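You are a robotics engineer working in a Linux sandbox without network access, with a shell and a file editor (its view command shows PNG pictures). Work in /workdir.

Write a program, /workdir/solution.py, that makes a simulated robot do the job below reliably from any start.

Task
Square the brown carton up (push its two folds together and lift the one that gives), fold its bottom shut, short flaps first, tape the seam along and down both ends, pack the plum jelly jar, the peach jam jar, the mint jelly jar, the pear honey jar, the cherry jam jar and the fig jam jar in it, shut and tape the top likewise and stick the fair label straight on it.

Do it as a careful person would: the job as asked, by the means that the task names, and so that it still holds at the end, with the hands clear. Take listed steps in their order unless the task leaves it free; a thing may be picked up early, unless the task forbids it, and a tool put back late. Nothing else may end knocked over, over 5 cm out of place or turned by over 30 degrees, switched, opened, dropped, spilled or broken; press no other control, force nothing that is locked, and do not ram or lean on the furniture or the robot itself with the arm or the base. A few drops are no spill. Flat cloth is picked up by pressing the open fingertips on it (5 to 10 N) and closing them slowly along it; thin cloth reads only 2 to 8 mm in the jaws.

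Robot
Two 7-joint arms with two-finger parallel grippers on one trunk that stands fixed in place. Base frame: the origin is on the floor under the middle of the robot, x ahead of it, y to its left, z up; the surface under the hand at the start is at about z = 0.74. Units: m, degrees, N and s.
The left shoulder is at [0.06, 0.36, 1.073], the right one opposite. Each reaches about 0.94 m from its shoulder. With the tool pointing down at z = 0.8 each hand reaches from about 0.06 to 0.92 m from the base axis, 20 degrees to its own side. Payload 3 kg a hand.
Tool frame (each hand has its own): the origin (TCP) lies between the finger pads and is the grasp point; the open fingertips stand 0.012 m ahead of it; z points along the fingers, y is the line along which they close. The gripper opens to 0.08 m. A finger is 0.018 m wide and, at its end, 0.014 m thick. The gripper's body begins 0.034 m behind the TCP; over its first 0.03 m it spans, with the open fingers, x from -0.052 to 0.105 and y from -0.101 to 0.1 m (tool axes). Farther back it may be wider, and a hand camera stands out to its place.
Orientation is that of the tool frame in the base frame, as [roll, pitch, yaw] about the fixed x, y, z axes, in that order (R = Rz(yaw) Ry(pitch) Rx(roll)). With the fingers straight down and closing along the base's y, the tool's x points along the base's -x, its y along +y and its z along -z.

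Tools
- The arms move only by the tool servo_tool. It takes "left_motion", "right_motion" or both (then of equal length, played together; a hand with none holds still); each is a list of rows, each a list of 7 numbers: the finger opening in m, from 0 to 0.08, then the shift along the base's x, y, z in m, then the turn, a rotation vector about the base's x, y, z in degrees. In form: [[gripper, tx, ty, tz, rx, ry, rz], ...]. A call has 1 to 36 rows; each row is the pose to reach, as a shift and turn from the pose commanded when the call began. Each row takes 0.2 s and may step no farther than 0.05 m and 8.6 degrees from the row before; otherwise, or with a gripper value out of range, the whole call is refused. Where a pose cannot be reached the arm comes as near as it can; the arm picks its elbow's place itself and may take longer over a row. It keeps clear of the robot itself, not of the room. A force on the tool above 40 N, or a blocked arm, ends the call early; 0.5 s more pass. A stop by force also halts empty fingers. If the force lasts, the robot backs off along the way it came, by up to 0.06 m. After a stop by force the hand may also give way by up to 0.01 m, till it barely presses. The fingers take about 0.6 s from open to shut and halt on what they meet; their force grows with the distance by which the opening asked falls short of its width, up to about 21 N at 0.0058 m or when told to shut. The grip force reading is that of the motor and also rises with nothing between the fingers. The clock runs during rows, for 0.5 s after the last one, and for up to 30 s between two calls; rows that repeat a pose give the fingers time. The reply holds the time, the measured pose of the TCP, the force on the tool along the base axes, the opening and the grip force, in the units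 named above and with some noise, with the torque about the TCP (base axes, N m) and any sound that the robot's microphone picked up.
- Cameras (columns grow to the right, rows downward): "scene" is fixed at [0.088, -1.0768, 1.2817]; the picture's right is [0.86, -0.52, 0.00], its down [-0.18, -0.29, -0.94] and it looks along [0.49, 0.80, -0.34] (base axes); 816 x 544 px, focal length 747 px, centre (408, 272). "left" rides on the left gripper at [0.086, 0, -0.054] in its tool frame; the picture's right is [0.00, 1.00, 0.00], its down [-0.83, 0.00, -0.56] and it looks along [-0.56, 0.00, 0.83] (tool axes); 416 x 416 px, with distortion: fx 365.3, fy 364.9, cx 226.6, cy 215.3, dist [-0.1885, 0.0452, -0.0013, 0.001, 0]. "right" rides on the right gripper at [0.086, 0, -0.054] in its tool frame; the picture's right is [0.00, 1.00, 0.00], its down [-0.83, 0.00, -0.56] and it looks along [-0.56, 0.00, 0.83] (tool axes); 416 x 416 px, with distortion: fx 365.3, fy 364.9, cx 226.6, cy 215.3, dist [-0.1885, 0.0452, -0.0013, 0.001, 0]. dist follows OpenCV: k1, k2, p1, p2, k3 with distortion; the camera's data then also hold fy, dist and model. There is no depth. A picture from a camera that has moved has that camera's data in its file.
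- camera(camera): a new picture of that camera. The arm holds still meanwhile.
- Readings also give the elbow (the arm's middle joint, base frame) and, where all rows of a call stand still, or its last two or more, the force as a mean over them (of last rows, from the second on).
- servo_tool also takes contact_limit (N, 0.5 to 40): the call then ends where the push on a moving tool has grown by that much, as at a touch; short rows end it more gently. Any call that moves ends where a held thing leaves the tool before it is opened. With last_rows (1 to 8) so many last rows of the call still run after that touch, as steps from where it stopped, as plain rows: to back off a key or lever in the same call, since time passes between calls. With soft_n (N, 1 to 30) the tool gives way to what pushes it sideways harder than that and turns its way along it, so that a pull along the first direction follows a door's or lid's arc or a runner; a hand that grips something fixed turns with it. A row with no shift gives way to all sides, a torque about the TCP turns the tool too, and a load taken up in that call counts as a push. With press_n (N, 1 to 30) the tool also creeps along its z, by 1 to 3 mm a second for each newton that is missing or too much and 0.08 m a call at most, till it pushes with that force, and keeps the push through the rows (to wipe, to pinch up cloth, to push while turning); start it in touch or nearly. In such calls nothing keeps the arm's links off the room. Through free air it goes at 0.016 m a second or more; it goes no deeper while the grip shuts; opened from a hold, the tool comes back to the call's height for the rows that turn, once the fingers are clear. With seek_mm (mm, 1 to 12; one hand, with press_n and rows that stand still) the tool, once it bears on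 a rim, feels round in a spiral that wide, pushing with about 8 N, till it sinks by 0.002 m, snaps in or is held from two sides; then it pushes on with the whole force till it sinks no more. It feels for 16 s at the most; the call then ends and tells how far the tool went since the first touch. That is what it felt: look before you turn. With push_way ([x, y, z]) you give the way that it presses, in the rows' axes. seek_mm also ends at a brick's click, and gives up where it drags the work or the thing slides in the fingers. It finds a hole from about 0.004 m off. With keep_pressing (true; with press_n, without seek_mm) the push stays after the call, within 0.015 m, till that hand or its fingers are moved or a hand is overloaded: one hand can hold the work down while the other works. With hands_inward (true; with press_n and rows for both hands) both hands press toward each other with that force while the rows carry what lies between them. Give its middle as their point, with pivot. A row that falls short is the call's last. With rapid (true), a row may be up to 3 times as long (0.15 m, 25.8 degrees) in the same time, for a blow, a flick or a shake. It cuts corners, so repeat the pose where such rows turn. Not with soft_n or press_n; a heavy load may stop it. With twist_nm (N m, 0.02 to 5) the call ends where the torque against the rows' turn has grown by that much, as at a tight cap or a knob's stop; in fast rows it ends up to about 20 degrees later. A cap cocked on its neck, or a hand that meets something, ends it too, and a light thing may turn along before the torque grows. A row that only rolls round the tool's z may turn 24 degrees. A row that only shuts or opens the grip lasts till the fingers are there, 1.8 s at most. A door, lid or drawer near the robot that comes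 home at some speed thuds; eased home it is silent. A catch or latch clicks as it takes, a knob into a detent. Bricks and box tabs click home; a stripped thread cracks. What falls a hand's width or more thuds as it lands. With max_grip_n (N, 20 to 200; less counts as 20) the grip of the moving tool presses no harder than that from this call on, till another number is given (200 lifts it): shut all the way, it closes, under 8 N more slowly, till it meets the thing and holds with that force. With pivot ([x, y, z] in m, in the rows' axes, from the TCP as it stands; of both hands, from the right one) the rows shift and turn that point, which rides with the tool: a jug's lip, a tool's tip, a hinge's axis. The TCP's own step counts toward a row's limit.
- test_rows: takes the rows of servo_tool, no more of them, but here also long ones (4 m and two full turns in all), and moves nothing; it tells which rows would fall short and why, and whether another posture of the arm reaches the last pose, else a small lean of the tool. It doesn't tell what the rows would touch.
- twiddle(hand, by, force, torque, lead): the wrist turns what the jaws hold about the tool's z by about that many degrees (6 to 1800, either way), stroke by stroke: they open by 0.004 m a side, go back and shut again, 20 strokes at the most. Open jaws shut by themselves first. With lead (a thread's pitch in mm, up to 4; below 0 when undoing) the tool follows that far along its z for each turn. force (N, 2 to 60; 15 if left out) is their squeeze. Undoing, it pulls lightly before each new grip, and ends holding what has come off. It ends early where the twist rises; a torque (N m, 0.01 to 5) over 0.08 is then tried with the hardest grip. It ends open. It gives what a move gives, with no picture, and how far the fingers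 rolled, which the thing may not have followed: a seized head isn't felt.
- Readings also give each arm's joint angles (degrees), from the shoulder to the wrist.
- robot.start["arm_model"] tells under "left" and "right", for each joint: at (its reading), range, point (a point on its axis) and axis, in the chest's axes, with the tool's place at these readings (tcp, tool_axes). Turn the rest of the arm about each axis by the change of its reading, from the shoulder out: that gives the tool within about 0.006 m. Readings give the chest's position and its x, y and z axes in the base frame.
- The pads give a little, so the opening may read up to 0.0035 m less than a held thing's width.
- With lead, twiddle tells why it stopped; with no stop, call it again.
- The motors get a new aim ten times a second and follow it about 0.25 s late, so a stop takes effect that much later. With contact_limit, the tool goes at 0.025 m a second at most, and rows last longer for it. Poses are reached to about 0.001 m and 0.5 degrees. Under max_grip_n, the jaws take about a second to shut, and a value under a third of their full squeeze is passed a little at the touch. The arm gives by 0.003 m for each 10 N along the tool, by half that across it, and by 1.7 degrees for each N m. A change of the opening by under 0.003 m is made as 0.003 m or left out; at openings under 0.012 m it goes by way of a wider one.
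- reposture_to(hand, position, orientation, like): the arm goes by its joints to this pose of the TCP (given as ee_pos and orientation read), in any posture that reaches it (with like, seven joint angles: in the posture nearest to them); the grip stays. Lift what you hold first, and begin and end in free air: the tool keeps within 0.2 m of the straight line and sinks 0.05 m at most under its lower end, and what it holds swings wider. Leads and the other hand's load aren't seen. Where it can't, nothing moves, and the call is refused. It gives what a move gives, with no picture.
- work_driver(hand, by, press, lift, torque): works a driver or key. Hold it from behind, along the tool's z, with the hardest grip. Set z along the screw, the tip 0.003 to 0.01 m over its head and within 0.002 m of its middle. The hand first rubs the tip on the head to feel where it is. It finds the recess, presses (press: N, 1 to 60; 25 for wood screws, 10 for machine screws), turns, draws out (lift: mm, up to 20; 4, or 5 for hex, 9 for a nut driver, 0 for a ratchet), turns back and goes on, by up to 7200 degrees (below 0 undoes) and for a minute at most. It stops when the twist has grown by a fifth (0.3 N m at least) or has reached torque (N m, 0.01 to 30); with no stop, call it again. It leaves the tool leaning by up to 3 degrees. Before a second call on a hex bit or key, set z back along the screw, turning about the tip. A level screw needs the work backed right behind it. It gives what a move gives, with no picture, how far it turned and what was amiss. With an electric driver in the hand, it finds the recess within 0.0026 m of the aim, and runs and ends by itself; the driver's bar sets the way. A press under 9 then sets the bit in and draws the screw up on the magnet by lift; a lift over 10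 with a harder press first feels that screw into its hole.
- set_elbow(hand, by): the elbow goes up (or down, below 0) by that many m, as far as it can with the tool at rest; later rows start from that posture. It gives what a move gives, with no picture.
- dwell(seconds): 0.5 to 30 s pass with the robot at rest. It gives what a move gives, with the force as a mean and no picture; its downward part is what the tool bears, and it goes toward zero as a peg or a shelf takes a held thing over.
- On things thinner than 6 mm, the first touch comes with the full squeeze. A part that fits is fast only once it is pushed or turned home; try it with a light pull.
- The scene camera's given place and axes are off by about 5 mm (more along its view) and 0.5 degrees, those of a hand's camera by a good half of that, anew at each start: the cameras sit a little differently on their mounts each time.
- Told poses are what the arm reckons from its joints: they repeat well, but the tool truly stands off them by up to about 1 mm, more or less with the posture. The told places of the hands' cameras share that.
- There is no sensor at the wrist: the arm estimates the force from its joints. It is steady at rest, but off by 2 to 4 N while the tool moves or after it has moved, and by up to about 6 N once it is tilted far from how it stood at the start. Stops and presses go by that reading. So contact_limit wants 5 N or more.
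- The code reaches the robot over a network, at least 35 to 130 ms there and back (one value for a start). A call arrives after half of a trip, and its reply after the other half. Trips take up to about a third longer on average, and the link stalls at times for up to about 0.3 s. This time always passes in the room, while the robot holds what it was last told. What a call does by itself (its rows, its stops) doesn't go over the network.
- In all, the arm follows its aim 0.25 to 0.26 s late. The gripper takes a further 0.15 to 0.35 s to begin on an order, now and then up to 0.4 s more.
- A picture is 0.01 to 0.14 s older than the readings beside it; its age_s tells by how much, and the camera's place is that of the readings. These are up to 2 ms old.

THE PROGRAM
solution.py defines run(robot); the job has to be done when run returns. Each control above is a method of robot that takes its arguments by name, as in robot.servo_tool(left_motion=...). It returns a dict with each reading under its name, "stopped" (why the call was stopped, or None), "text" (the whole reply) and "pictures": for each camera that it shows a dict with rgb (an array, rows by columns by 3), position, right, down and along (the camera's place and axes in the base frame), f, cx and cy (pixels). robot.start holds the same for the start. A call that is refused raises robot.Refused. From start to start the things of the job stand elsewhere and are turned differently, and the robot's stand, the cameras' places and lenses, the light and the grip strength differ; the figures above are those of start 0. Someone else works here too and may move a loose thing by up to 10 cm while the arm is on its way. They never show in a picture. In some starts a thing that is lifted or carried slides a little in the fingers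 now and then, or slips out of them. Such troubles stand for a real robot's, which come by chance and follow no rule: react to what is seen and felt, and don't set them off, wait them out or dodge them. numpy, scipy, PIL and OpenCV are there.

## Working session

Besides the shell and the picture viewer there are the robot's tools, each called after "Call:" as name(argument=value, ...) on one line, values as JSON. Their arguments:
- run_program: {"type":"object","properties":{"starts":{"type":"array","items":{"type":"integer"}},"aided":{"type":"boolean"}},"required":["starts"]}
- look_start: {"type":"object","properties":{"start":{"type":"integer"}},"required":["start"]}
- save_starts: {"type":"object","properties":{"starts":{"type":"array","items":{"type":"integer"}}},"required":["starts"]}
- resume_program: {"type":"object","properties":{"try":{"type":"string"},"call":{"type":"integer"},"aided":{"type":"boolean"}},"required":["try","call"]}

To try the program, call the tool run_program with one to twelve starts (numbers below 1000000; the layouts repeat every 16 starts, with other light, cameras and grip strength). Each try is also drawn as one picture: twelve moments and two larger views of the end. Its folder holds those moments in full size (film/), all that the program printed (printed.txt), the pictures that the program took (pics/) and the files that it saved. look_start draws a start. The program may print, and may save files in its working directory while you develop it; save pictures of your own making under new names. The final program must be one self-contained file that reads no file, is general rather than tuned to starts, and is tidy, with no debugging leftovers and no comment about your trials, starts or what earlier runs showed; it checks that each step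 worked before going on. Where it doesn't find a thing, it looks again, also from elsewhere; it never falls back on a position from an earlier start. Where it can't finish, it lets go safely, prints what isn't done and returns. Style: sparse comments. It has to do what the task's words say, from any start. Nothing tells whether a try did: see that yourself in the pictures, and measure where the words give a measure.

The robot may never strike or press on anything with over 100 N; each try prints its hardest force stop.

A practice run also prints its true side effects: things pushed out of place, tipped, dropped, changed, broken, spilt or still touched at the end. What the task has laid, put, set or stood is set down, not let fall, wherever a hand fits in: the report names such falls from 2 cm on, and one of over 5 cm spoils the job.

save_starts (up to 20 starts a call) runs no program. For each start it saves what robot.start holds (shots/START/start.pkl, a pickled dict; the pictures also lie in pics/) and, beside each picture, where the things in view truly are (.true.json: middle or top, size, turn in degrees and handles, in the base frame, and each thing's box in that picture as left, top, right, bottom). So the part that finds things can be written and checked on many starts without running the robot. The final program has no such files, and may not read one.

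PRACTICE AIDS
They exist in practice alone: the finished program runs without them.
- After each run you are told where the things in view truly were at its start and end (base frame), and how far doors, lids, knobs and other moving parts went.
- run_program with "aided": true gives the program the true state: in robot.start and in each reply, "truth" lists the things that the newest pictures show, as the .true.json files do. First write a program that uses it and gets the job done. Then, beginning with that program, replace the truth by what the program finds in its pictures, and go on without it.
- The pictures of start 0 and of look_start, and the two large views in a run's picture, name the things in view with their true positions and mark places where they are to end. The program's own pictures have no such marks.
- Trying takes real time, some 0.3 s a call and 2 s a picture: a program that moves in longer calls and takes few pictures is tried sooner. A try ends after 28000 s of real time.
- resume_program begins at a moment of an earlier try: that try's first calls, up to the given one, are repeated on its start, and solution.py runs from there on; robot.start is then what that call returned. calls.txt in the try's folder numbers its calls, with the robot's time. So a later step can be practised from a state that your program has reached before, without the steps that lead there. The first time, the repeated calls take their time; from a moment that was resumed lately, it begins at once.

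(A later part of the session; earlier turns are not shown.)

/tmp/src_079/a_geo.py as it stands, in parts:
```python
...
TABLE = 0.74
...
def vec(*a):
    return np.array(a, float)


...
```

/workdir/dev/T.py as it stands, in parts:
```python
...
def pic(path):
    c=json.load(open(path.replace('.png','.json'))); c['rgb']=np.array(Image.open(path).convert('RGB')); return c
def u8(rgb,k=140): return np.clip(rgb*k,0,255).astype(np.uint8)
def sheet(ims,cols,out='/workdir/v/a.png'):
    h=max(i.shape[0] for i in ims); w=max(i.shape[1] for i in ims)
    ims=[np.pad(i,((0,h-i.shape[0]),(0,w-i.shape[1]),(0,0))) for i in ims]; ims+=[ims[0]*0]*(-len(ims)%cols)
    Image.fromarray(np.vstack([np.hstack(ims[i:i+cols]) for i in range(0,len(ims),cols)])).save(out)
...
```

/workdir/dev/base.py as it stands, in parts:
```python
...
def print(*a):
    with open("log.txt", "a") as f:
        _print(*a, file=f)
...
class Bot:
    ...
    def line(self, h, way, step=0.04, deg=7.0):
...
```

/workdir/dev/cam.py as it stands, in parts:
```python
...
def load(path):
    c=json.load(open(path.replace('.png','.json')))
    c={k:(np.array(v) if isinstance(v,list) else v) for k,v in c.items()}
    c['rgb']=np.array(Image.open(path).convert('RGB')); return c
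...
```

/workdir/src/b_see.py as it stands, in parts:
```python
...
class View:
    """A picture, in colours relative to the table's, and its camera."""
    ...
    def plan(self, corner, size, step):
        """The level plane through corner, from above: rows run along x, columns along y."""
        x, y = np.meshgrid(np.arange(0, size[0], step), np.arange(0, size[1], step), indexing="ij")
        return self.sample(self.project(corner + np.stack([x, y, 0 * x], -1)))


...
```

```bash
cd /workdir; cat src/e_poses.py; cat dev/tfall.py; cat dev/T.py; cat dev/build.py
```

```text
# ---------------------------------------------------------------- poses on the carton

ROLLER = 0.012
GUN_GRIP = vec(0.033, 0, -0.004)
GUN_ROLLER = vec(0.208, -0.034, 0)
# The gun is gripped at the tilt at which its handle rests against the hand, so that it cannot sag.
GUN_TILT = 16
LABEL_N = -0.034


def pinch(hinge, along, out, bend, opening=None):
    """Pose that holds a long flap by its faces; it runs from the hinge along, and faces out."""
    z = -(along * cosd(bend) + out * sind(bend))
    y = out * cosd(bend) - along * sind(bend)
    return hinge - 0.055 * z, np.column_stack([np.cross(y, z), y, z]), opening


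def nip(tips, ahead, pitch, opening=None):
    """Pose with one finger above the other, pointing ahead and down to the given point."""
    z, y = ahead * cosd(pitch) - Z * sind(pitch), Z * cosd(pitch) + ahead * sind(pitch)
    return tips - 0.012 * z, np.column_stack([np.cross(y, z), y, z]), opening


def gun_hold(gun):
    yaw = turn(Z, gun[2])
    return vec(*gun[:2], TABLE + 0.024) + GUN_GRIP[0] * yaw[:, 0], yaw @ turn(Y, 0.5 - GUN_TILT) @ DOWN


class Sleeve:
    """The carton lying on a long wall: x runs through it, away from the robot, and y to the left fold."""

    def __init__(self, p):
        self.origin, self.axes, self.corner = vec(p[0], p[1], TABLE), turn(Z, p[2] + 90), p[3]

    def at(self, x, y, z):
        return self.origin + self.axes @ vec(x, y, z)

    def edge(self, point, R, opening):
        """Pose with the camera-side edge of the fingertips at the point."""
        return point - self.axes @ R @ vec(0.009, 0, 0.012), self.axes @ R, opening

    def on_flat(self, h, press):
        y, z = (0.06, 0.0086) if h == "left" else (-0.2, 0.0121)
        return touch(self.at(0, y, z - press), lean(SIDE[h] * self.axes[:, 1], 0), Z, 0.08)

    def fold(self, h, y, z, tilt):
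        inward = -SIDE[h] * Y
        return self.edge(self.at(0, y, z), tool(inward * sind(tilt) - Z * cosd(tilt), inward), 0.04)

    def left_fold(self, gap, tilt=6):
        return self.fold("left", LONG / 2 + gap, 0.0006 + 0.018 * sind(tilt), tilt)

    def right_fold(self, gap, corner=1):
        return self.fold("right", -LONG / 2 - SHORT * cosd(corner) - gap, BOARD + SHORT * sind(corner), 12)

    def right_wall(self, corner, gap=0.0):
        up, out = vec(-cosd(corner), sind(corner)), vec(-sind(corner), -cosd(corner))
        below = -up if corner > 78 else vec(sind(12), -cosd(12))
        y, z = vec(-LONG / 2 - gap, BOARD) + SHORT * up + BOARD * out + 0.015 * below
        return self.fold("right", y, z, 12)

    def lower_flap(self, back, above):
        tip = self.at(-HIGH / 2 - FLAP + 0.007 - back, -0.03, BOARD + above)
        return self.edge(tip, turn(Y, -58) @ DOWN, 0.07)

    def upper_flap(self):
        hinge = self.at(-HIGH / 2, -SHORT * cosd(self.corner), 1.5 * BOARD + SHORT * sind(self.corner))
        return pinch(hinge, -self.axes[:, 0], Z, 8, 0.06)


class Box:
    """The standing carton: l runs along its seam, away from the robot, n to the left, z up from its rim.

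    A flap's angle is 0 when it stands straight up and 90 when it is shut."""

    def __init__(self, p, upright):
        self.origin, self.yaw = vec(p[0], p[1], rim_height(upright)), p[2]
        self.l, self.n = heading(p[2]), heading(p[2] + 90)

    def at(self, l, n, z):
        return self.origin + l * self.l + n * self.n + z * Z

    def flap(self, out, angle, r, off):
        """A point r from the hinge and off the middle of the board, and the flap's outward normal."""
        half, drop = (HALF_N, 0) if abs(out @ self.n) > 0.5 else (HALF_L, 0.004)
        normal = out * cosd(angle) + Z * sind(angle)
        hinge = self.at(0, 0, -drop) + (half - BOARD / 2) * out
        return hinge + r * (Z * cosd(angle) - out * sind(angle)) + off * normal, normal

    def lid(self, l, n):
        """Middle of the lid of a packed jar; towards the ends it stands on the short flaps."""
        return vec(*self.at(l, n, 0)[:2], LID + BOARD + (0.004 if l else 0))

    def pinch(self, opening=None):
        return pinch(self.at(0, HALF_N - BOARD / 2, 0), Z, self.n, 2, opening)

    def push_short(self, h, angle, gap=0.0):
        out = -SIDE[h] * self.l
        r = np.interp(angle, (0, 50, 90, 130), (0.052, 0.042, 0.028, 0.026))
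        R = turn(np.cross(Z, out), np.interp(angle, (0, 60), (-10, 8))) @ lean(SIDE[h] * self.n, 10)
        point, normal = self.flap(out, angle, r, BOARD / 2 + gap)
        return touch(point, R, normal, 0.08, -out)

    def pull_short(self, h, angle, gap=0.0):
        """The outer finger takes a spread short flap by its edge, then by its face, near the hand's own side."""
        out, aside = -SIDE[h] * self.l, SIDE[h] * self.n
        R, opening = lean(aside, 15), 0.08
        if h == "right":
            R, opening = turn(self.n, np.interp(angle, (-60, 20), (-6, 0))) @ R, 0.045
        if angle < 0:
            edge = self.flap(out, angle, FLAP, BOARD / 2)[0]
            return touch(edge + 0.013 * R[:, 2] + gap * out + 0.048 * aside, R, out, opening, out)
        point, normal = self.flap(out, angle, 0.061, BOARD / 2 + gap)
        return touch(point + 0.048 * aside, R, normal, opening, out)

    def push_long(self, h, angle, gap=0.0):
        out, tilt = SIDE[h] * self.n, max(24, 18 + 0.15 * angle)
        R = lean(out, tilt)
        if angle < -tilt:
            edge = self.flap(out, angle, FLAP, BOARD / 2)[0]
            return touch(edge + 0.024 * R[:, 2] + gap * R[:, 0], R, R[:, 0], 0.06)
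        point, normal = self.flap(out, angle, 0.05, BOARD / 2 + gap)
        return touch(point, R, normal, 0.06)

    def spread_long(self, h, angle, gap=0.0):
        out = SIDE[h] * self.n
        point, normal = self.flap(out, angle, 0.054, -BOARD / 2 - gap - 0.004 * (angle > -5))
        return touch(point, lean(out, 10), -normal, 0.06)

    def spread_short(self, h, angle, gap=0.0):
        out = -SIDE[h] * self.l
        R, opening = lean(SIDE[h] * self.n, 12), 0.06
        if h == "right":
            R, opening = turn(self.n, np.interp(angle, (-45, 0), (-12, -3))) @ R, 0.036
        point, normal = self.flap(out, angle, 0.05, -BOARD / 2 - gap)
        return touch(point, R, -normal, opening, -out)

    def clamp(self, angle, press=0.0):
        """One fingertip on each long flap near the robot's end; the jaws close along the flaps' arcs."""
        point = self.flap(self.n, angle, 0.056, BOARD / 2)[0] - self.origin
        opening = np.clip(2 * point @ self.n, 0.03, 0.08)
        return touch(self.at(-0.072, 0, point[2] - press), lean(-self.l, 12), Z, opening)

    def steady(self, above, tilt=38):
        return touch(self.at(0.03, 0.056, BOARD / 2 + above), lean(self.n, tilt), Z, 0.07)

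    def pin_label(self, above):
        return touch(self.at(0.038, LABEL_N, BOARD / 2 + above), lean(self.l, 18), Z, 0.03)

    def roller(self, l, z, swing):
        """Pose of the hand that holds the gun's roller there; at swing 0 the gun hangs straight down."""
        x, across = self.l * sind(swing) - Z * cosd(swing), -self.n
        gun = np.column_stack([x, np.cross(across, x), across])
        return self.at(l, 0, z) + gun @ (GUN_GRIP - GUN_ROLLER), gun @ turn(Y, -GUN_TILT) @ DOWN

    def squeeze(self, h, roll, height, gap):
        """The fingertips on a long wall, rolled about the axis across the carton."""
        out, tilt = SIDE[h] * self.n, 9 * cosd(roll)
        R = turn(self.n, roll) @ tool(-out * cosd(tilt) - Z * sind(tilt), -Z)
        return touch(vec(*self.origin[:2], TABLE + height) + (HALF_N + gap) * out, R, out, 0.08)
exec(open('/workdir/dev/T.py').read())
import pickle
_fs=fallen_score; S=[]
def fallen_score(v,m,y):
    r=_fs(v,m,y); S.append(np.c_[r,m,np.full(len(r),y)]); return r
rows=[]
for run in sys.argv[1:]:
    L=pickle.load(open(f'/workdir/runs/{run}/ly.pkl','rb')); known={}; seen=set()
    for e in L: known.update({t['name']:t for t in e['T'] if 'jar' not in t['name']})
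    for e in L:
        known.update({t['name']:t for t in e['T']})
        key=str([np.round(e['pic']['position'],2),e['T']])
        if key in seen: continue
        seen.add(key)
        v=View(e['pic']); lying=[t for t in known.values() if 'jar' in t['name'] and t['tilt']>60]
        up=[t for t in known.values() if 'jar' in t['name'] and t['tilt']<60]
        near=[drum(vec(*t['centre']),0.026,0) for t in up]
        if 'fair label' in known: t=known['fair label']; near+=feeder_shape([*t['centre'][:2],t['yaw']+90])
        if 'red tape gun' in known: t=known['red tape gun']; near+=gun_shape([*(np.array(t['centre'])-turn(Z,t['yaw'])@vec(0.068,0.015,0))[:2],t['yaw'],0.054])
        S.clear(); t0=time.time(); f=find_fallen_jar(v,near); dt=time.time()-t0
        A=np.vstack(S+[np.zeros((1,4))]); A=A[np.argsort(-A[:,0])][:400]
        good=lambda a:any(apart(a[1:],t['centre'])<0.015 and abs(nearest_turn(a[3]-t['yaw']-90,0,180))<35 for t in lying)
        true=max([a[0] for a in A if good(a)],default=0); false=max([a[0] for a in A if not good(a) and room(a[1:],near)>0.018],default=0)
        vis=[t['name'][:4] for t in lying if v.shows(v.project(np.array(t['centre'])),35)]
        msg='-'
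        if f is not None:
            t=min(lying,key=lambda t:apart(f,t['centre']),default=None)
            msg='FALSE %s'%f if t is None or apart(f,t['centre'])>0.02 else 'err %.0f %.0f %.0f'%(*((f[:2]-t['centre'][:2])*1000),nearest_turn(f[2]-t['yaw']-90,0,360))
        if vis or f is not None or false>0.35: rows.append('%s %s %s T%.2f F%.2f %.1fs %s'%(run[2:].replace('_start','/'),'c' if v.eye[2]<1.1 else 's',','.join(vis),true,false,dt,msg))
for i in range(0,len(rows),3): print(' | '.join(r.ljust(46) for r in rows[i:i+3]))
import sys, json, glob, time
from PIL import Image
import numpy as np
np.set_printoptions(precision=4,suppress=True,linewidth=200)
for f in sorted(glob.glob('/workdir/src/[a-z]_*.py')): exec(compile(open(f).read(),f,'exec'))
def pic(path):
    c=json.load(open(path.replace('.png','.json'))); c['rgb']=np.array(Image.open(path).convert('RGB')); return c
def u8(rgb,k=140): return np.clip(rgb*k,0,255).astype(np.uint8)
def sheet(ims,cols,out='/workdir/v/a.png'):
    h=max(i.shape[0] for i in ims); w=max(i.shape[1] for i in ims)
    ims=[np.pad(i,((0,h-i.shape[0]),(0,w-i.shape[1]),(0,0))) for i in ims]; ims+=[ims[0]*0]*(-len(ims)%cols)
    Image.fromarray(np.vstack([np.hstack(ims[i:i+cols]) for i in range(0,len(ims),cols)])).save(out)
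def overlay(v,solids,feature=warmth,k=2,reach=3):
    im=cv2.resize(u8(v.rgb),None,fx=k,fy=k,interpolation=cv2.INTER_CUBIC)
    r,uv,n=outline(v,solids)
    if len(uv):
        g=nearest_edges(v,uv,n,reach,feature)
        for p,gg in zip(uv,g): cv2.circle(im,tuple(np.round((p+0.5)*k-0.5).astype(int).tolist()),1,(255,0,255) if not np.isfinite(gg) else (0,255,255) if abs(gg)<0.8 else (255,255,0) if gg>0 else (0,0,255),-1)
    return im
"""build.py final | build.py FIRST LAST [TRIES] [run folder to resume from]"""
import sys, glob, base64, pickle, os
src=''.join(open(f).read() for f in sorted(glob.glob('/workdir/src/[a-z]_*.py')))
if sys.argv[1]!='final':
    first,last=int(sys.argv[1]),int(sys.argv[2]); tries=int(sys.argv[3]) if len(sys.argv)>3 else 2; res=''
    if len(sys.argv)>4:
        raw=open(f'/workdir/runs/{sys.argv[4]}/state{first:02d}.pkl','rb').read(); res=base64.b64encode(raw).decode(); print('resume',sys.argv[4],'call',pickle.loads(raw)['calls'])
    src+=open('/workdir/dev/dbg.py').read()+f'FIRST, LAST, TRIES, RESUME = {first}, {last}, {tries}, {res!r}\n'
    if os.path.exists('/workdir/dev/hooks.py'): src+=open('/workdir/dev/hooks.py').read()
open('/workdir/solution.py','w').write(src); compile(src,'solution.py','exec'); print('built',len(src.split('\n')),'lines')
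```

```bash
cd /workdir; ls runs/089_start179 | head; ls runs/089_start179/pics | head -60; python - <<'E'
exec(open('/workdir/dev/T.py').read())
d='/workdir/runs/089_start179/pics/'
ims=[np.array(Image.open(d+f'{n:03d}_left.png').convert('RGB')) for n in (28,33,37,42,47,52)]
sheet(ims,3)
E
```

```text
calls.txt
film
film.png
fit002.jpg
fit004.jpg
fit024.jpg
fit026.jpg
fit060.jpg
fit062.jpg
fit096.jpg
000_left.json
000_left.png
000_right.json
000_right.png
000_scene.json
000_scene.png
002_left.json
002_left.png
004_right.json
004_right.png
006_left.json
006_left.png
009_right.json
009_right.png
011_left.json
011_left.png
028_left.json
028_left.png
031_right.json
031_right.png
033_left.json
033_left.png
035_right.json
035_right.png
037_left.json
037_left.png
040_right.json
040_right.png
042_left.json
042_left.png
045_right.json
045_right.png
047_left.json
047_left.png
049_right.json
049_right.png
052_left.json
052_left.png
054_right.json
054_right.png
057_left.json
057_left.png
059_right.json
059_right.png
071_left.json
071_left.png
074_right.json
074_right.png
076_left.json
076_left.png
078_right.json
078_right.png
080_left.json
080_left.png
083_right.json
083_right.png
085_left.json
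085_left.png
088_right.json
088_right.png
```

View /workdir/v/a.png

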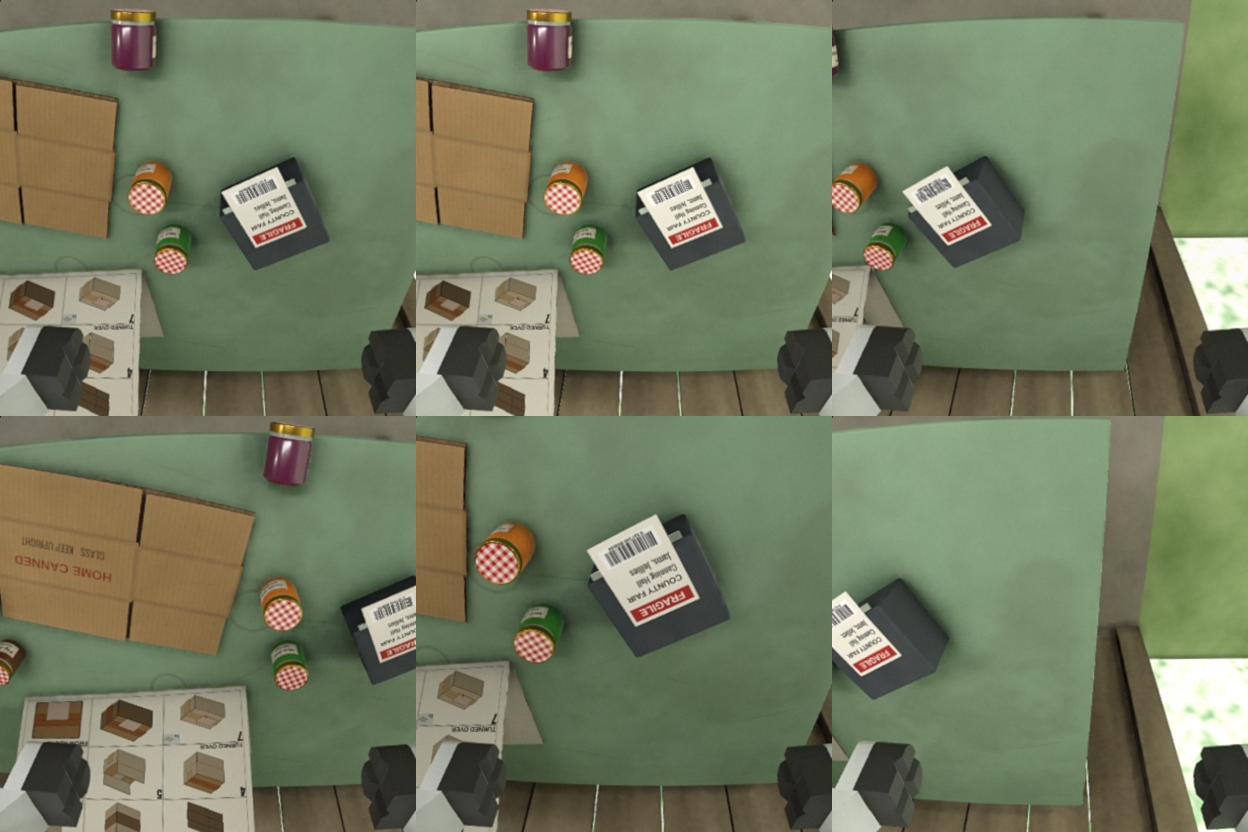

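```bash
cd /workdir; ls runs/089_start184/pics | grep png | sed -n 20,50p | tr '\n' ' '; python - <<'E'
exec(open('/workdir/dev/T.py').read())
d='/workdir/runs/089_start184/pics/'
import os
fs=sorted(f for f in os.listdir(d) if f.endswith('right.png'))
print(fs[:30])
ims=[cv2.resize(np.array(Image.open(d+f).convert('RGB')),None,fx=1.5,fy=1.5) for f in ('132_right.png',fs[fs.index('132_right.png')-4])]
sheet(ims,2)
E
grep -n "" runs/089_start184/log.txt | sed -n 125,150p | cut -c1-260
```

```text
113_left.png 115_right.png 118_left.png 120_right.png 122_left.png 125_right.png 127_left.png 129_right.png 132_right.png 146_left.png 148_right.png 150_left.png 152_right.png 154_left.png 157_right.png 159_left.png 161_right.png 164_left.png 166_right.png 168_left.png 170_right.png 173_left.png 175_right.png 177_right.png 191_left.png 193_right.png 195_left.png 197_right.png 199_left.png 201_right.png 204_left.png ['000_right.png', '004_right.png', '009_right.png', '053_right.png', '067_right.png', '081_right.png', '102_right.png', '106_right.png', '111_right.png', '115_right.png', '120_right.png', '125_right.png', '129_right.png', '132_right.png', '148_right.png', '152_right.png', '157_right.png', '161_right.png', '166_right.png', '170_right.png', '175_right.png', '177_right.png', '193_right.png', '197_right.png', '201_right.png', '206_right.png', '210_right.png', '215_right.png', '219_right.png', '221_right.png']
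125:!!! TROUBLE in making room round the carton: something is in the way
126:#151 213s wait:623<let_go:845 | l [0.52,0.35,1.099] F[0,0,0] o0.0797 g0 m42/4 | r [0.907,-0.475,0.795] F[0,3,3] o0.0799 g0 m27/2  C[0.712,-0.067,0.742] -79.0/0 btf:0 bw:178 rbf:-0 rtf:-0 rw:2
127:#152 214s attempt:835<let_go:855 | r [0.884,-0.479,0.838] F[-1,0,-1] o0.0799 g0 m39/2  C[0.712,-0.067,0.742] -79.0/0 btf:0 bw:178 rbf:-0 rtf:-0 rw:2
128:#153 216s attempt:835<let_go:856 | r [0.885,-0.479,1.078] F[-1,0,-1] o0.0799 g0 m40/4  C[0.712,-0.067,0.742] -79.0/0 btf:0 bw:178 rtf:-0 rw:2
129:#154 217s wait:623<let_go:845 | l [0.52,0.35,1.099] F[-1,0,1] o0.0797 g0 m42/4 | r [0.885,-0.479,1.079] F[-1,1,-1] o0.0799 g0 m40/4  C[0.712,-0.067,0.742] -79.0/0 btf:0 bw:178 rtf:-0 rw:2
130:#155 218s attempt:835<let_go:855 | l [0.521,0.35,1.149] F[1,-2,-1] o0.0797 g0 m47/4  C[0.712,-0.067,0.742] -79.0/0 btf:0 bw:178 rtf:-0 rw:2
131:#156 219s attempt:835<let_go:856 | l [0.521,0.35,1.149] F[1,-2,-1] o0.0797 g0 m47/4  C[0.712,-0.067,0.742] -79.0/0 btf:0 bw:178 rtf:-0 rw:2
132:#157 221s reposture:627<attempt:835 | l [0.58,0.32,1.099] F[0,-1,-1] o0.0797 g0 m53/4 q[-16,-6,20,121,2,65,3]  C[0.712,-0.067,0.742] -79.0/0 btf:0 bw:178 rtf:-0 rw:2
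133:#158 223s reposture:627<attempt:835 | r [0.58,-0.45,1.1] F[1,0,1] o0.0799 g0 m54/4 q[-12,-5,2,120,0,65,-10]  C[0.712,-0.067,0.742] -79.0/0 bbf:0 rbf:-0 rw:2
134:#159 224s scan:877<search:881 | l [0.6,0.25,1.16] F[1,0,-1] o0.0797 g0 m66/4  C[0.712,-0.067,0.742] -79.0/0 bbf:0 rbf:-0 rw:2
135:  FIT@160 [0.7587 0.2678] [20.] share [0.81] sd [0.6 0.4] [0.7] err [-3.3 -1.2] dyaw 0.0 
136:#161 226s scan:877<search:881 | r [0.6,-0.35,1.161] F[0,-1,0] o0.0799 g0 m64/4  C[0.712,-0.067,0.742] -79.0/0 bbf:0 rbf:-0
137:  FIT@162 [ 0.6753 -0.5221] [-18.5   0.1   1. ] share [0.79] sd [0.7 0.4] [0.3 0.  0. ] err [-2.4 -3.5] dyaw -0.5 
138:#163 227s scan:877<survey_jars:890 | l [0.6,0.25,1.16] F[1,-1,0] o0.0797 g0 m66/4  C[0.712,-0.067,0.742] -79.0/0 bbf:0 rbf:-0
139:#165 228s scan:877<survey_jars:890 | r [0.599,-0.35,1.16] F[0,-1,1] o0.0799 g0 m64/4  C[0.712,-0.067,0.742] -79.0/0 bbf:0 rbf:-0
140:#167 230s scan:877<survey_jars:890 | l [0.6,0.45,1.16] F[0,-2,-1] o0.0797 g0 m65/4  C[0.712,-0.067,0.742] -79.0/0 bbf:0 rbf:-0
141:#169 232s scan:877<survey_jars:890 | r [0.6,-0.55,1.161] F[0,1,0] o0.0799 g0 m71/4  
142:#171 236s scan:877<survey_jars:890 | l [0.6,0.072,1.161] F[0,-1,0] o0.0797 g0 m68/4  fbf:0 lbf:0 lw:2
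143:#173 238s scan:877<survey_jars:890 | r [0.6,-0.169,1.16] F[0,-1,0] o0.0799 g0 m71/4  C[0.712,-0.067,0.742] -79.0/0 bbf:0 bw:178 fbf:0 lbf:0 lw:2 rbf:-0 rw:2
144:#175 241s scan:877<survey_jars:890 | l [0.7,0.3,1.101] F[1,0,-1] o0.0797 g0 m68/4  C[0.712,-0.067,0.742] -79.0/0 bbf:0 bw:178 fbf:0 lbf:0 lw:2 rbf:-0
145:#177 244s scan:877<survey_jars:890 | r [0.7,-0.399,1.1] F[0,0,0] o0.0799 g0 m68/4  C[0.712,-0.067,0.742] -79.0/0 bbf:0 bw:178 rbf:-0 rtf:-0 rw:2
146:#179 246s scan:877<survey_jars:890 | l [0.621,0.55,1.1] F[1,-1,0] o0.0797 g0 m68/4  C[0.712,-0.067,0.742] -79.0/0 bbf:0 btf:0 bw:178 rbf:-0 rtf:-0 rw:2
147:#181 249s scan:877<survey_jars:890 | r [0.621,-0.649,1.1] F[0,1,0] o0.0799 g0 m71/4  
148:#183 252s scan:877<survey_jars:890 | l [0.52,0.351,1.1] F[1,-1,0] o0.0797 g0 m42/4  
149:#185 254s scan:877<survey_jars:890 | r [0.52,-0.451,1.1] F[0,1,0] o0.0799 g0 m43/4  C[0.712,-0.067,0.742] -79.0/0 bbf:0 rbf:-0
150:#187 259s see_fallen:904<stand_jar:992 | r [0.821,-0.476,0.961] F[0,0,1] o0.0799 g0 m35/4  C[0.712,-0.067,0.742] -79.0/0 bbf:0 btf:0 bw:178 rbf:-0 rtf:-0 rw:2
```

View /workdir/v/a.png

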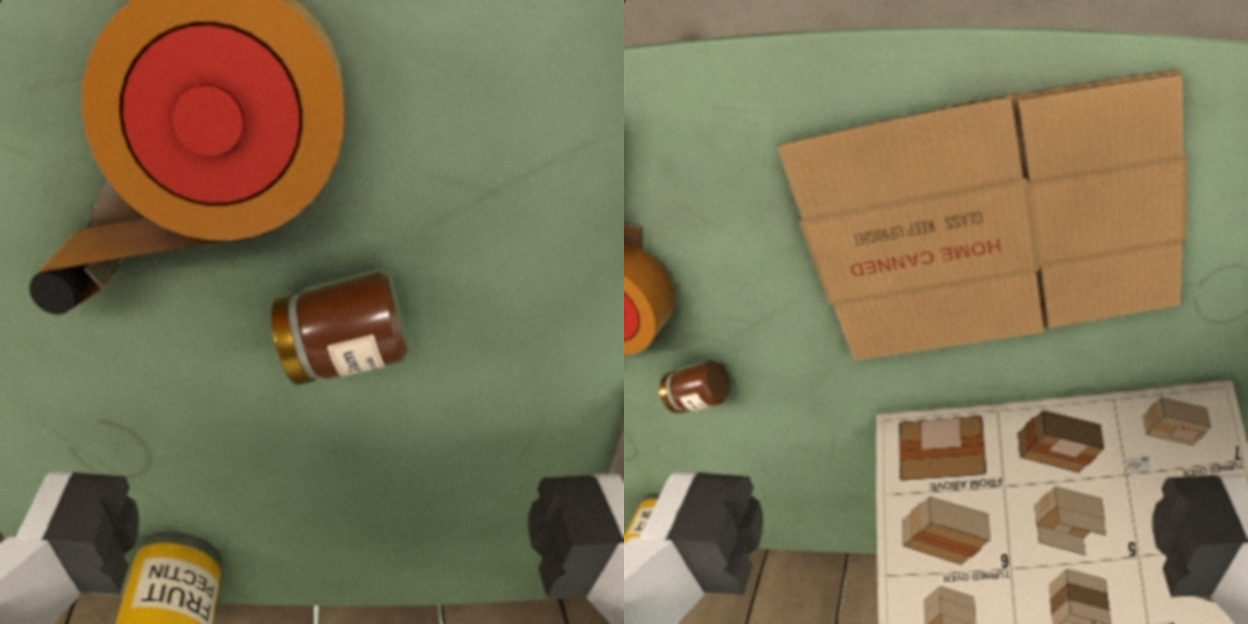

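```bash
cd /workdir; cat dev/dbg.py | head -120; for d in runs/06[3-9]_* runs/07[0-9]_* runs/08[0-9]_*; do f=$d/printed.txt; [ -f $d/log.txt ] && f=$d/log.txt; n=$(grep -i -E "TROUBLE" $f | sed -E 's/.*(TROUBLE|Trouble) in //' | cut -c1-70 | sort | uniq -c | tr '\n' ';' | sed 's/  */ /g'); [ -n "$n" ] && echo "${d#runs/}: $n"; done | grep -i "left the tool\|held" | cut -c1-330
```

```text
# ================================================================ development wrapper
import sys as _sys, pickle as _pickle, base64 as _b64, time as _time, json as _json
from PIL import Image as _Image
np.set_printoptions(precision=4, suppress=True, linewidth=250)
_D = dict(calls=0, truth={}, job=None, figs=0, t0=_time.time())
def log(*a):
    with open("log.txt", "a") as f: print(*a, file=f)
class _Proxy:
    def __init__(s, r): s._r = r; s.start = r.start; s.Refused = r.Refused
    def __getattr__(s, name):
        def call(**kw):
            _D['calls'] += 1
            try: rep = getattr(s._r, name)(**kw)
            except s._r.Refused as e: log('  #%d REFUSED' % _D['calls'], name, e); raise
            _D['fresh'] = {t["name"].replace("brown carton ", "").replace("brown ", ""): t for t in rep.get("truth", [])}
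            _D['truth'].update(_D['fresh'])
            if name != 'camera':
                f = _sys._getframe(1); where = []
                while f and f.f_code.co_name != 'run':
                    if f.f_code.co_name not in ('move', 'go', 'both', '<lambda>', 'call'): where.append('%s:%d' % (f.f_code.co_name, f.f_lineno))
                    f = f.f_back
                out = '#%d %.0fs %s' % (_D['calls'], rep.get('time', 0), '<'.join(where[:2]))
                for h in HANDS:
                    if h + '_ee_pos' in rep and (h + '_motion' in kw or kw.get('hand') == h or name == 'dwell'):
                        q = np.array(rep[h + '_joint angles']); m = np.minimum(q - [-164, -99, -164, 25, -164, -33, -209], [164, 99, 164, 174, 164, 179, 119] - q)
                        out += ' | %s %s F%s o%.4f g%.0f m%d/%d' % (h[0], np.round(rep[h + '_ee_pos'], 3).tolist(), np.round(rep[h + '_ft_force']).astype(int).tolist(), rep[h + '_opening'], rep[h + '_finger_force'], m.min(), m.argmin() + 1)
                        if m.min() < 12 or name == 'reposture_to' or 'lay_tape' in out: out += ' q' + str(q.round().astype(int).tolist())
                log(out.replace(', ', ','), _short(_D['fresh']))
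                _watch(rep)
                for l in rep.get('text', '').split('\n'):
                    if l and not l.startswith(("stops so", "time", "left_", "right_", "chest", "left joints", "right joints")): log('    TEXT', l[:250])
            return rep
        return call
def _watch(rep):
    seen = _D.setdefault('seen', {}); inhand = _D.setdefault('inhand', {})
    for n, t in _D['fresh'].items():
        if not (n.endswith('jar') or n in ('red tape gun', 'label feeder')): continue
        c = np.array(t['centre']); holder = None
        for h in HANDS:
            if 0.015 < rep[h + '_opening'] < 0.056 and rep[h + '_finger_force'] > 8 and np.linalg.norm(c - rep[h + '_ee_pos']) < (0.07 if 'gun' in n else 0.04): holder = h
        if holder:
            R = Rotation.from_euler('xyz', rep[holder + '_orientation'], degrees=True).as_matrix(); rel = R.T @ (c - rep[holder + '_ee_pos'])
            if n in inhand and np.linalg.norm(rel - inhand[n]) > 0.003: log('    SLID', n, ((rel - inhand[n]) * 1000).round(1)); inhand[n] = rel
            inhand.setdefault(n, rel); seen[n] = c
        else:
            inhand.pop(n, None)
            if n in seen and np.linalg.norm(c - seen[n]) > 0.006: log('    MOVED', n, seen[n], '->', c, t['yaw'], t['tilt']); seen[n] = c
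            seen.setdefault(n, c)
def _short(T):
    c = T.get('carton'); s = ' C%s %s/%s' % (c['centre'], c['yaw'], c['tilt']) if c else ''
    return (s + ' ' + ' '.join(''.join(w[0] for w in n.split()) + ':%.0f' % t['now'] for n, t in sorted(T.items()) if 'now' in t)).replace(', ', ',')
def _overlay(v, solids, feature):
    im = cv2.resize(np.clip(v.rgb * 140, 0, 255).astype(np.uint8), None, fx=1.5, fy=1.5, interpolation=cv2.INTER_CUBIC)
    r, uv, n = outline(v, solids)
    if len(uv):
        for p, g in zip(uv, nearest_edges(v, uv, n, 3, feature)):
            cv2.circle(im, tuple(np.round((p + 0.5) * 1.5 - 0.5).astype(int).tolist()), 1, (255, 0, 255) if not np.isfinite(g) else (0, 255, 255) if abs(g) < 0.8 else (255, 255, 0) if g > 0 else (0, 0, 255), -1)
    return im
def best_fit(views, shape, guesses, spread, least, feature=warmth):
    fits = [fit_outline(views, shape, guess, spread, feature) for guess in guesses]
    numbers, share, sd = max(fits, key=lambda fit: fit[1] + 0.06 * (fit is fits[0]), default=(None, 0, None))
    if numbers is not None:
        T = _D['truth']; err = ''
        if feature is paperness: err = 'held %s' % numbers
        elif shape is lying_shape and 'carton' in T: err = 'err %s' % ((numbers[:2] - T['carton']['centre'][:2]) * 1000).round(1) + ' dyaw %.1f' % (numbers[2] - T['carton']['yaw'])
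        elif len(numbers) == 8 and 'carton' in T:
            wall = numbers[:2] - 0.0743 * heading(numbers[2] + numbers[3])[:2]
            err = 'err %s' % ((wall - T['carton']['centre'][:2]) * 1000).round(1) + ' dyaw %.1f' % nearest_turn(numbers[2] - T['carton']['yaw'], 0, 180)
        elif feature is whiteness and 'fair label' in T: err = 'err %s' % ((numbers[:2] - T['fair label']['centre'][:2]) * 1000).round(1) + ' dyaw %.1f' % (numbers[2] - 90 - T['fair label']['yaw'])
        elif feature is warmth and 'red tape gun' in T:
            g = T['red tape gun']; err = 'err %s' % ((numbers[:2] + (turn(Z, numbers[2]) @ vec(0.068, 0.015, 0))[:2] - g['centre'][:2]) * 1000).round(1) + ' dyaw %.1f' % (numbers[2] - g['yaw'])
        log('  FIT@%d' % _D['calls'], numbers[:2], numbers[2:].round(1), 'share', [round(float(f[1]), 2) for f in fits], 'sd', (sd[:2] * 1000).round(1), sd[2:].round(1), err, _short(T) if shape is not gun_shape and len(numbers) > 3 else '')
        _Image.fromarray(np.hstack([_overlay(v, shape(numbers), feature) for v in views])).save('fit%03d.jpg' % _D['calls'], quality=88)
    return numbers if share >= least else None
_mount0 = camera_mount
def camera_mount(sightings, lids):
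    r = _mount0(sightings, lids); log('  MOUNT', len(sightings), (r[0][:3] * 1000).round(1), np.degrees(r[0][3:]).round(2), round(r[1], 2)); return r
_KEEP = ('aim', 'grip', 'gain', 'mount', 'held', 'lying', 'standing', 'gun', 'gun_home', 'label', 'spots', 'peeled', 'nipped')
def run(robot):
    robot = _Proxy(robot); job = _D['job'] = Job(robot)
    if RESUME:
        st = _pickle.loads(_b64.b64decode(RESUME)); _D['calls'] = st.pop('calls')
        for k, v in st.items(): setattr(job, k, v)
    for number, (name, step, tries) in list(enumerate(STEPS + (('end', None, 0),)))[FIRST:LAST + 2]:
        if number > FIRST:
            job.wait(0.5)
            _pickle.dump(dict({k: getattr(job, k) for k in _KEEP if hasattr(job, k)}, calls=_D['calls']), open('state%02d.pkl' % number, 'wb'))
        log('=== STEP %d %s, after call %d, real %.0f s' % (number, name, _D['calls'], _time.time() - _D['t0']))
        if number > LAST or step is None: break
        for attempt in range(min(tries, TRIES)):
            try:
                step(job); break
            except (Failed, robot.Refused) as trouble:
                log('!!! TROUBLE in %s: %s' % (name, trouble)); print('trouble %d: %s' % (number, str(trouble)[:100]))
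                job.let_go()
                if attempt == min(tries, TRIES) - 1: return
        if number in HOOKS: HOOKS[number](job)
HOOKS = {}
063_start16:  1 making room round the carton: stopped in row 3 (right hand): the held ; 1 packing the jars: stopped in row 1 (left hand): the force on the tool ; 1 taping the top: stopped in row 5 (right hand): the held thing left the;
063_start22:  1 making room round the carton: stopped in row 1 (left hand): the held t;
064_start38:  1 taping the bottom: stopped in row 15 (right hand): the held thing left;
064_start40:  1 folding the long bottom flaps: stopped in row 13 (left hand): the forc; 1 making room round the carton: stopped in row 3 (left hand): the held t; 4 taping the bottom: stopped in row 4 (right hand): the force on the too; 1 taping the bottom: stopped in row 6 (right hand): the held thing left ;
064_start41:  1 taping the bottom: stopped in row 15 (right hand): the held thing left;
065_start50:  1 packing the jars: stopped in row 3 (right hand): the held thing left t;
065_start53:  1 making room round the carton: stopped in row 3 (left hand): the held t; 1 sticking the label on: left hand out of reach, approached as far as th; 1 sticking the label on: the label is askew; 2 sticking the label on: the label isn't in the fingers; 1 taping the bottom: stopped in row 5 (left hand): the arm was blo
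065_start55:  1 packing the jars: the fingers missed a jar; 1 standing it bottom up: the carton isn't where it was; 1 taping the bottom: stopped in row 3 (right hand): the held thing left ;
068_start82:  1 making room round the carton: a jar isn't where it was; 1 making room round the carton: stopped in row 3 (left hand): the held t;
068_start86:  1 making room round the carton: the fingers missed a jar; 1 packing the jars: stopped in row 4 (right hand): the held thing left t;
068_start89:  11 making room round the carton: not all jars are in sight; 1 making room round the carton: stopped in row 3 (left hand): the held t;
072_start112:  1 packing the jars: stopped in row 4 (right hand): the held thing left t;
072_start114:  1 making room round the carton: stopped in row 3 (left hand): the held t; 1 packing the jars: stopped in row 3 (left hand): the held thing left th;
072_start115:  1 making room round the carton: stopped in row 3 (left hand): the held t; 1 making room round the carton: stopped in row 3 (right hand): the held ;
072_start117:  1 packing the jars: stopped in row 3 (left hand): the held thing left th; 2 packing the jars: stopped in row 4 (left hand): the held thing left th; 1 packing the jars: the fingers missed a jar;
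072_start118:  11 packing the jars: not all jars are in sight; 1 packing the jars: stopped in row 5 (left hand): the held thing left th;
074_start6:  2 trouble: a jar had fallen over; 4 trouble: not all jars are in sight; 1 trouble: stopped in row 1 (left hand): the held thing left the tool; t; 1 trouble: stopped in row 1 (right hand): the held thing left the tool; ; 1 trouble: stopped in row 3 (right hand): the held thing left the tool; ; 1 trouble: stopped in r
075_start128:  1 taping the bottom: stopped in row 5 (right hand): the held thing left ;
075_start130:  1 packing the jars: a jar isn't where it was; 1 taping the bottom: stopped in row 6 (right hand): the held thing left ;
075_start134:  1 making room round the carton: a jar isn't where it was; 1 making room round the carton: stopped in row 3 (left hand): the held t; 1 packing the jars: stopped in row 3 (left hand): the held thing left th; 1 packing the jars: stopped in row 4 (right hand): the held thing left t;
075_start136:  1 making room round the carton: stopped in row 3 (right hand): the held ; 1 packing the jars: stopped in row 3 (right hand): the held thing left t; 1 packing the jars: stopped in row 4 (left hand): the held thing left th;
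078_start6:  1 trouble: a jar had fallen over; 5 trouble: left hand out of reach, approached as far as the arm can: row; 1 trouble: stopped in row 1 (left hand): the held thing left the tool; t; 1 trouble: the fingers missed a jar;
079_start147:  1 making room round the carton: stopped in row 3 (left hand): the held t; 1 making room round the carton: the fingers missed a jar;
079_start149:  1 making room round the carton: stopped in row 3 (right hand): the held ;
079_start152:  1 making room round the carton: stopped in row 3 (right hand): the held ; 1 taping the top: stopped in row 7 (right hand): the held thing left the; 4 taping the top: the tape gun isn't in sight;
079_start161:  1 making room round the carton: stopped in row 3 (right hand): the held ; 1 taping the bottom: stopped in row 5 (right hand): the held thing left ;
086_start0:  2 trouble: something is in the way; 1 trouble: stopped in row 4 (right hand): the held thing left the tool; ; 1 trouble: stopped in row 7 (right hand): the held thing left the tool; ;
086_start8:  1 trouble: stopped in row 12 (right hand): the held thing left the tool;;
088_start2039:  1 packing the jars: stopped in row 3 (left hand): the held thing left th;
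088_start2085:  1 packing the jars: stopped in row 4 (left hand): the held thing left th; 1 packing the jars: the fingers missed a jar; 1 taping the top: stopped in row 6 (right hand): the held thing left the;
089_start178:  1 making room round the carton: a jar isn't where it was; 2 packing the jars: stopped in row 4 (right hand): the held thing left t; 1 sticking the label on: stopped in row 25 (right hand): the force on th;
089_start179:  11 making room round the carton: not all jars are in sight; 1 making room round the carton: stopped in row 3 (left hand): the held t;
089_start184:  11 making room round the carton: something is in the way; 1 making room round the carton: stopped in row 4 (right hand): the held ;
```

```bash
cd /workdir; cat dev/e3.py; cat dev/mkexp.py; ls runs/*/ly.pkl | tr '\n' ' '; python - <<'E'
import json,glob
for s in (2000,2001,2002,2003,2004,2005,2006,2007,2008,2009):
    T=json.load(open(glob.glob(f'/workdir/shots/{s}/pics/*scene.true.json')[0]))
    T=T if isinstance(T,list) else T.get('things',T)
    print(s,[(t['name'][:12],t.get('centre'),t.get('size'),t.get('yaw')) for t in T if any(k in t['name'] for k in ('board','pectin','can','chart','sign'))])
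print([t['name'] for t in T])
E
```

```text
import json, pickle
np.set_printoptions(precision=4,suppress=True,linewidth=200)
def log(*a):
    with open('log.txt','a') as f: print(*a,file=f)
REC=[]
class Prox:
    def __init__(s,r): s._r=r; s.start=r.start; s.Refused=r.Refused; s.T={}; s.n=0
    def __getattr__(s,name):
        def call(**kw):
            s.n+=1; rep=getattr(s._r,name)(**kw)
            s.T.update({t['name']:t for t in rep.get('truth',[])})
            if name=='camera': REC.append(dict(n=s.n,tag=s.__dict__.get('tag'),h=kw['camera'],pic=rep['pictures'][kw['camera']],T=[{a:t[a] for a in('name','centre','yaw','tilt')} for t in rep['truth'] if 'jar' in t['name'] or 'gun' in t['name'] or 'label' in t['name']]))
            elif s.__dict__.get('tag'):
                for h in HANDS:
                    if h+'_motion' in kw:
                        q=np.array(rep[h+'_joint angles']); m=np.minimum(q-[-164,-99,-164,25,-164,-33,-209],[164,99,164,174,164,179,119]-q)
                        log('  #%d'%s.n,h[0],np.round(rep[h+'_ee_pos'],3),np.round(rep[h+'_ft_force']),rep[h+'_opening'],'m%d/%d'%(m.min(),m.argmin()+1),rep['stopped'] or '',[l for l in rep['text'].split('\n') if 'heard' in l or 'reach' in l])
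            return rep
        return call
def fallen_grip(self, h, jar, near):
    x, y = SHOULDER[h] - jar[:2]
    inward, beyond = math.degrees(math.atan2(y, x)) % 360, max(math.hypot(x, y) - 0.765, 0)
    grips = []
    for k in range(4):
        yaw, half = nearest_turn(jar[2] + 90 * k, 180, 360), (0.026, 0.0325)[k % 2]
        tilt = 300 * beyond / max(cosd(yaw - inward), 0.1)
        clear = min(0.012, *(room(jar[:2] + s * heading(yaw + 90)[:2], near) for s in (half + 0.014, -half - 0.014)))
        if abs(yaw - 180) < 105:
            grips.append((clear - 0.001 * max(tilt - 33, 0) - 1e-6 * abs(yaw - 180), yaw, min(tilt, 33), half))
    return max(grips)[1:]
def stand_jar(self, h, jar, near, see):
    ys = np.arange(0.12, 0.53, 0.02) if h == "left" else np.arange(-0.7, -0.27, 0.02)
    site = max((vec(0.612, y, TABLE + 0.033) for y in ys), key=lambda p: min(0.06, *(room(p + vec(0.02, s, 0), near) for s in (-0.07, 0, 0.07))) - 0.01 * apart(p, jar))
    log('site',site)
    for _ in range(4):
        jar = see(jar)
        if abs(jar[2] % 360 - 180) < 15 and apart(jar, site) < 0.015:
            break
        yaw, tilt, half = fallen_grip(self, h, jar, near)
        log('grip',jar,yaw,tilt,half)
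        hold = vec(*jar[:2], site[2]), lean(heading(yaw), tilt)
        goal = site, lean(heading(np.clip(nearest_turn(yaw + 180 - jar[2], 180, 360), 90, 270)), 0 if half > 0.03 else tilt)
        self.go(h, (hold[0] + 0.14 * Z, hold[1], min(2 * half + 0.016, 0.08)), raised(hold, 0.05))
        self.go(h, hold, step=0.01, contact_limit=12)
        need(abs(self.shut(h) - 2 * half) < 0.005, "the fingers missed the fallen jar")
        self.held[h] = (hold, 0.12, self.opening(h) + 0.012)
        self.go(h, raised(hold, 0.1), ((hold[0] + site) / 2 + 0.1 * Z, lean(-X, tilt)))
        self.put_down(h, goal, 0.1, self.opening(h) + 0.012)
        jar = vec(*site[:2], jar[2] + math.degrees(math.atan2(goal[1][1, 0], goal[1][0, 0])) - yaw)
    out = heading(jar[2])
    hold = vec(*jar[:2], TABLE + 0.026) + 0.02 * out, lean(out, 50)
    self.go(h, (hold[0] + 0.12 * Z, hold[1], 0.07), raised(hold, 0.05))
    self.go(h, hold, step=0.01, contact_limit=12)
    need(0.046 < self.shut(h) < 0.056, "the fingers missed the fallen jar")
    self.held[h] = (hold, 0.12, 0.07)
    self.go(h, raised(hold, 0.06))
    self.put_down(h, (vec(*site[:2], TABLE + 0.0525), lean(out, -40)), 0.04, 0.07)
    self.go(h, raised(self.aim[h], 0.05), (self.aim[h][0] + 0.12 * Z, DOWN))
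def topple(j,h,lid,site,place,yaw):
    """lay the jar with its lid towards yaw"""
    j.take_jar(h,lid,DOWN if apart(lid,SHOULDER[h])>9 else turn(Y,-25)@DOWN,0.008)
    j.go(h,raised(j.aim[h],0.11)); R=turn(Y,50)@DOWN
    mid=vec(*site,TABLE+0.03)
    j.go(h,(mid+0.14*Z,),(mid+0.12*Z,R),(mid+0.02*Z,R)); j.lower(h,(mid-0.002*Z,R),6); j.go(h,(None,None,0.078),(),()); j.go(h,(mid+0.12*Z,)); j.held.clear()
    c=vec(*site,TABLE+0.027)-0.026*X
    d=(yaw+180)%360-180; y0=180 if abs(d)<=90 else 90 if d>0 else 270
    j.go(h,(c+0.12*Z,lean(heading(y0),0),0.08)); j.go(h,(c+0.007*Z,),step=0.02); w=j.shut(h); j.go(h,(c+0.12*Z,))
    p=vec(*place,TABLE+0.034); tilt=np.clip(300*(apart(p,SHOULDER[h])-0.77),0,30)
    j.go(h,((p+c)/2+0.12*Z,DOWN),(p+0.12*Z,lean(heading(y0+d),tilt if y0!=180 else 0)))
    j.go(h,(p+0.02*Z,)); j.lower(h,(p,j.aim[h][1]),8); j.go(h,(None,None,min(w+0.012,0.08)),(),()); j.go(h,(p+0.12*Z,)); j.go(h,(vec(0.65,p[1],1.0),DOWN))
def run(robot):
    robot=Prox(robot); j=Job(robot)
    for _ in range(5):
        try: j.park_jars(); break
        except Failed as e: log('park',e); j.let_go()
    rng=np.random.default_rng(int(robot.start['pictures']['left']['f']*1000))
    def truth_jar():
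        t=[t for n,t in robot.T.items() if 'jar' in n and t['tilt']>60][0]; return t
    for h in HANDS:
        for k in (2,1,0):
            try:
                robot.tag=None
                for _ in range(50):
                    place=rng.uniform((0.6,0.1),(0.82,0.55)) if h=='left' else rng.uniform((0.6,-0.74),(0.82,-0.3))
                    near=j.fixtures()+[drum(s,0.026,0) for i,s in enumerate(j.spots[h]) if i!=k]
                    if room(place,j.fixtures()[:1])>0.11 and room(place,near)>0.055 and apart(place,SHOULDER[h])<0.79: break
                yaw=rng.uniform(0,360); log('=====',h,k,place,yaw)
                site=(0.635,-0.35) if h=='right' else (0.635,0.42 if j.label[0]>0.74 else 0.12)
                topple(j,h,j.spots[h][k],site,place,yaw)
                robot.tag='scan'
                for v in j.scan(h): pass
                t=truth_jar(); log('lies',t['name'],t['centre'],t['yaw'],t['tilt'])
                def see(jar):
                    robot.tag='close'; j.go(h,(*looking_at(vec(*jar[:2],TABLE+0.026),180,0.25),0.08)); j.look(h); t=truth_jar(); log('sees',t['centre'],t['yaw'],t['tilt'],'expected',jar)
                    return vec(*t['centre'][:2],nearest_turn(t['yaw']+90,jar[2],180))
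                stand_jar(j,h,vec(*t['centre'][:2],yaw),near,see)
                robot.tag=None
                lids=[l for l in find_lids(next(j.scan(h)))]
                t=robot.T[t['name']]; log('ends',t['centre'],t['tilt'])
                j.park(h,[vec(*t['centre'][:2],LID)]+[s for i,s in enumerate(j.spots[h]) if i!=k])
            except (Failed,robot.Refused,IndexError) as e:
                log('FAILED',repr(e)); j.let_go(); break
        j.attempt(j.go,h,(ASIDE[h],DOWN))
    pickle.dump([r for r in REC if r['tag']],open('ly.pkl','wb'))
"""mkexp.py file : src + experiment run()"""
import sys,glob
src=''.join(open(f).read() for f in sorted(glob.glob('/workdir/src/[a-z]_*.py')))
open('/workdir/solution.py','w').write(src+'\n'+open(sys.argv[1]).read())
runs/070_start7/ly.pkl runs/071_start7/ly.pkl runs/073_start12/ly.pkl runs/073_start2/ly.pkl runs/073_start7/ly.pkl runs/074_start0/ly.pkl runs/074_start5/ly.pkl runs/074_start6/ly.pkl runs/078_start0/ly.pkl runs/078_start4/ly.pkl runs/078_start5/ly.pkl runs/078_start6/ly.pkl 2000 []
2001 []
2002 []
2003 []
2004 []
2005 []
2006 []
2007 []
2008 []
2009 []
['brown carton', 'plum jelly jar', 'brown carton inside', 'peach jam jar', 'mint jelly jar', 'pear honey jar', 'cherry jam jar', 'fig jam jar', 'fair label', 'brown carton back bottom flap', 'brown carton right bottom flap', 'brown carton back wall', 'brown carton right wall', 'brown carton front bottom flap', 'brown carton left bottom flap', 'brown carton right top flap']
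```

```bash
cd /workdir; python - <<'E'
exec(open('/workdir/dev/T.py').read())
ims=[]
for s in (176,177,178,184):
    d=f'/workdir/runs/089_start{s}/pics/'
    vs=[View(pic(d+f)) for f in ('002_left.png','004_right.png')]
    c=vec(0.5,-0.85,TABLE)
    P=[v.plan(c,(0.7,1.5),0.002) for v in vs]
    im=u8(np.where((P[0].sum(-1,keepdims=True)>0)&(np.arange(P[0].shape[1])[None,:,None]>400),P[0],P[1])).copy()
    for x in np.arange(0.5,1.2,0.1): cv2.line(im,(0,int((x-0.5)/0.002)),(749,int((x-0.5)/0.002)),(0,0,255),1)
    for y in np.arange(-0.8,0.65,0.2): cv2.line(im,(int((y+0.85)/0.002),0),(int((y+0.85)/0.002),349),(0,0,255),1)
    ims.append(im)
sheet(ims,2)
E
```

```text
(no output)
```

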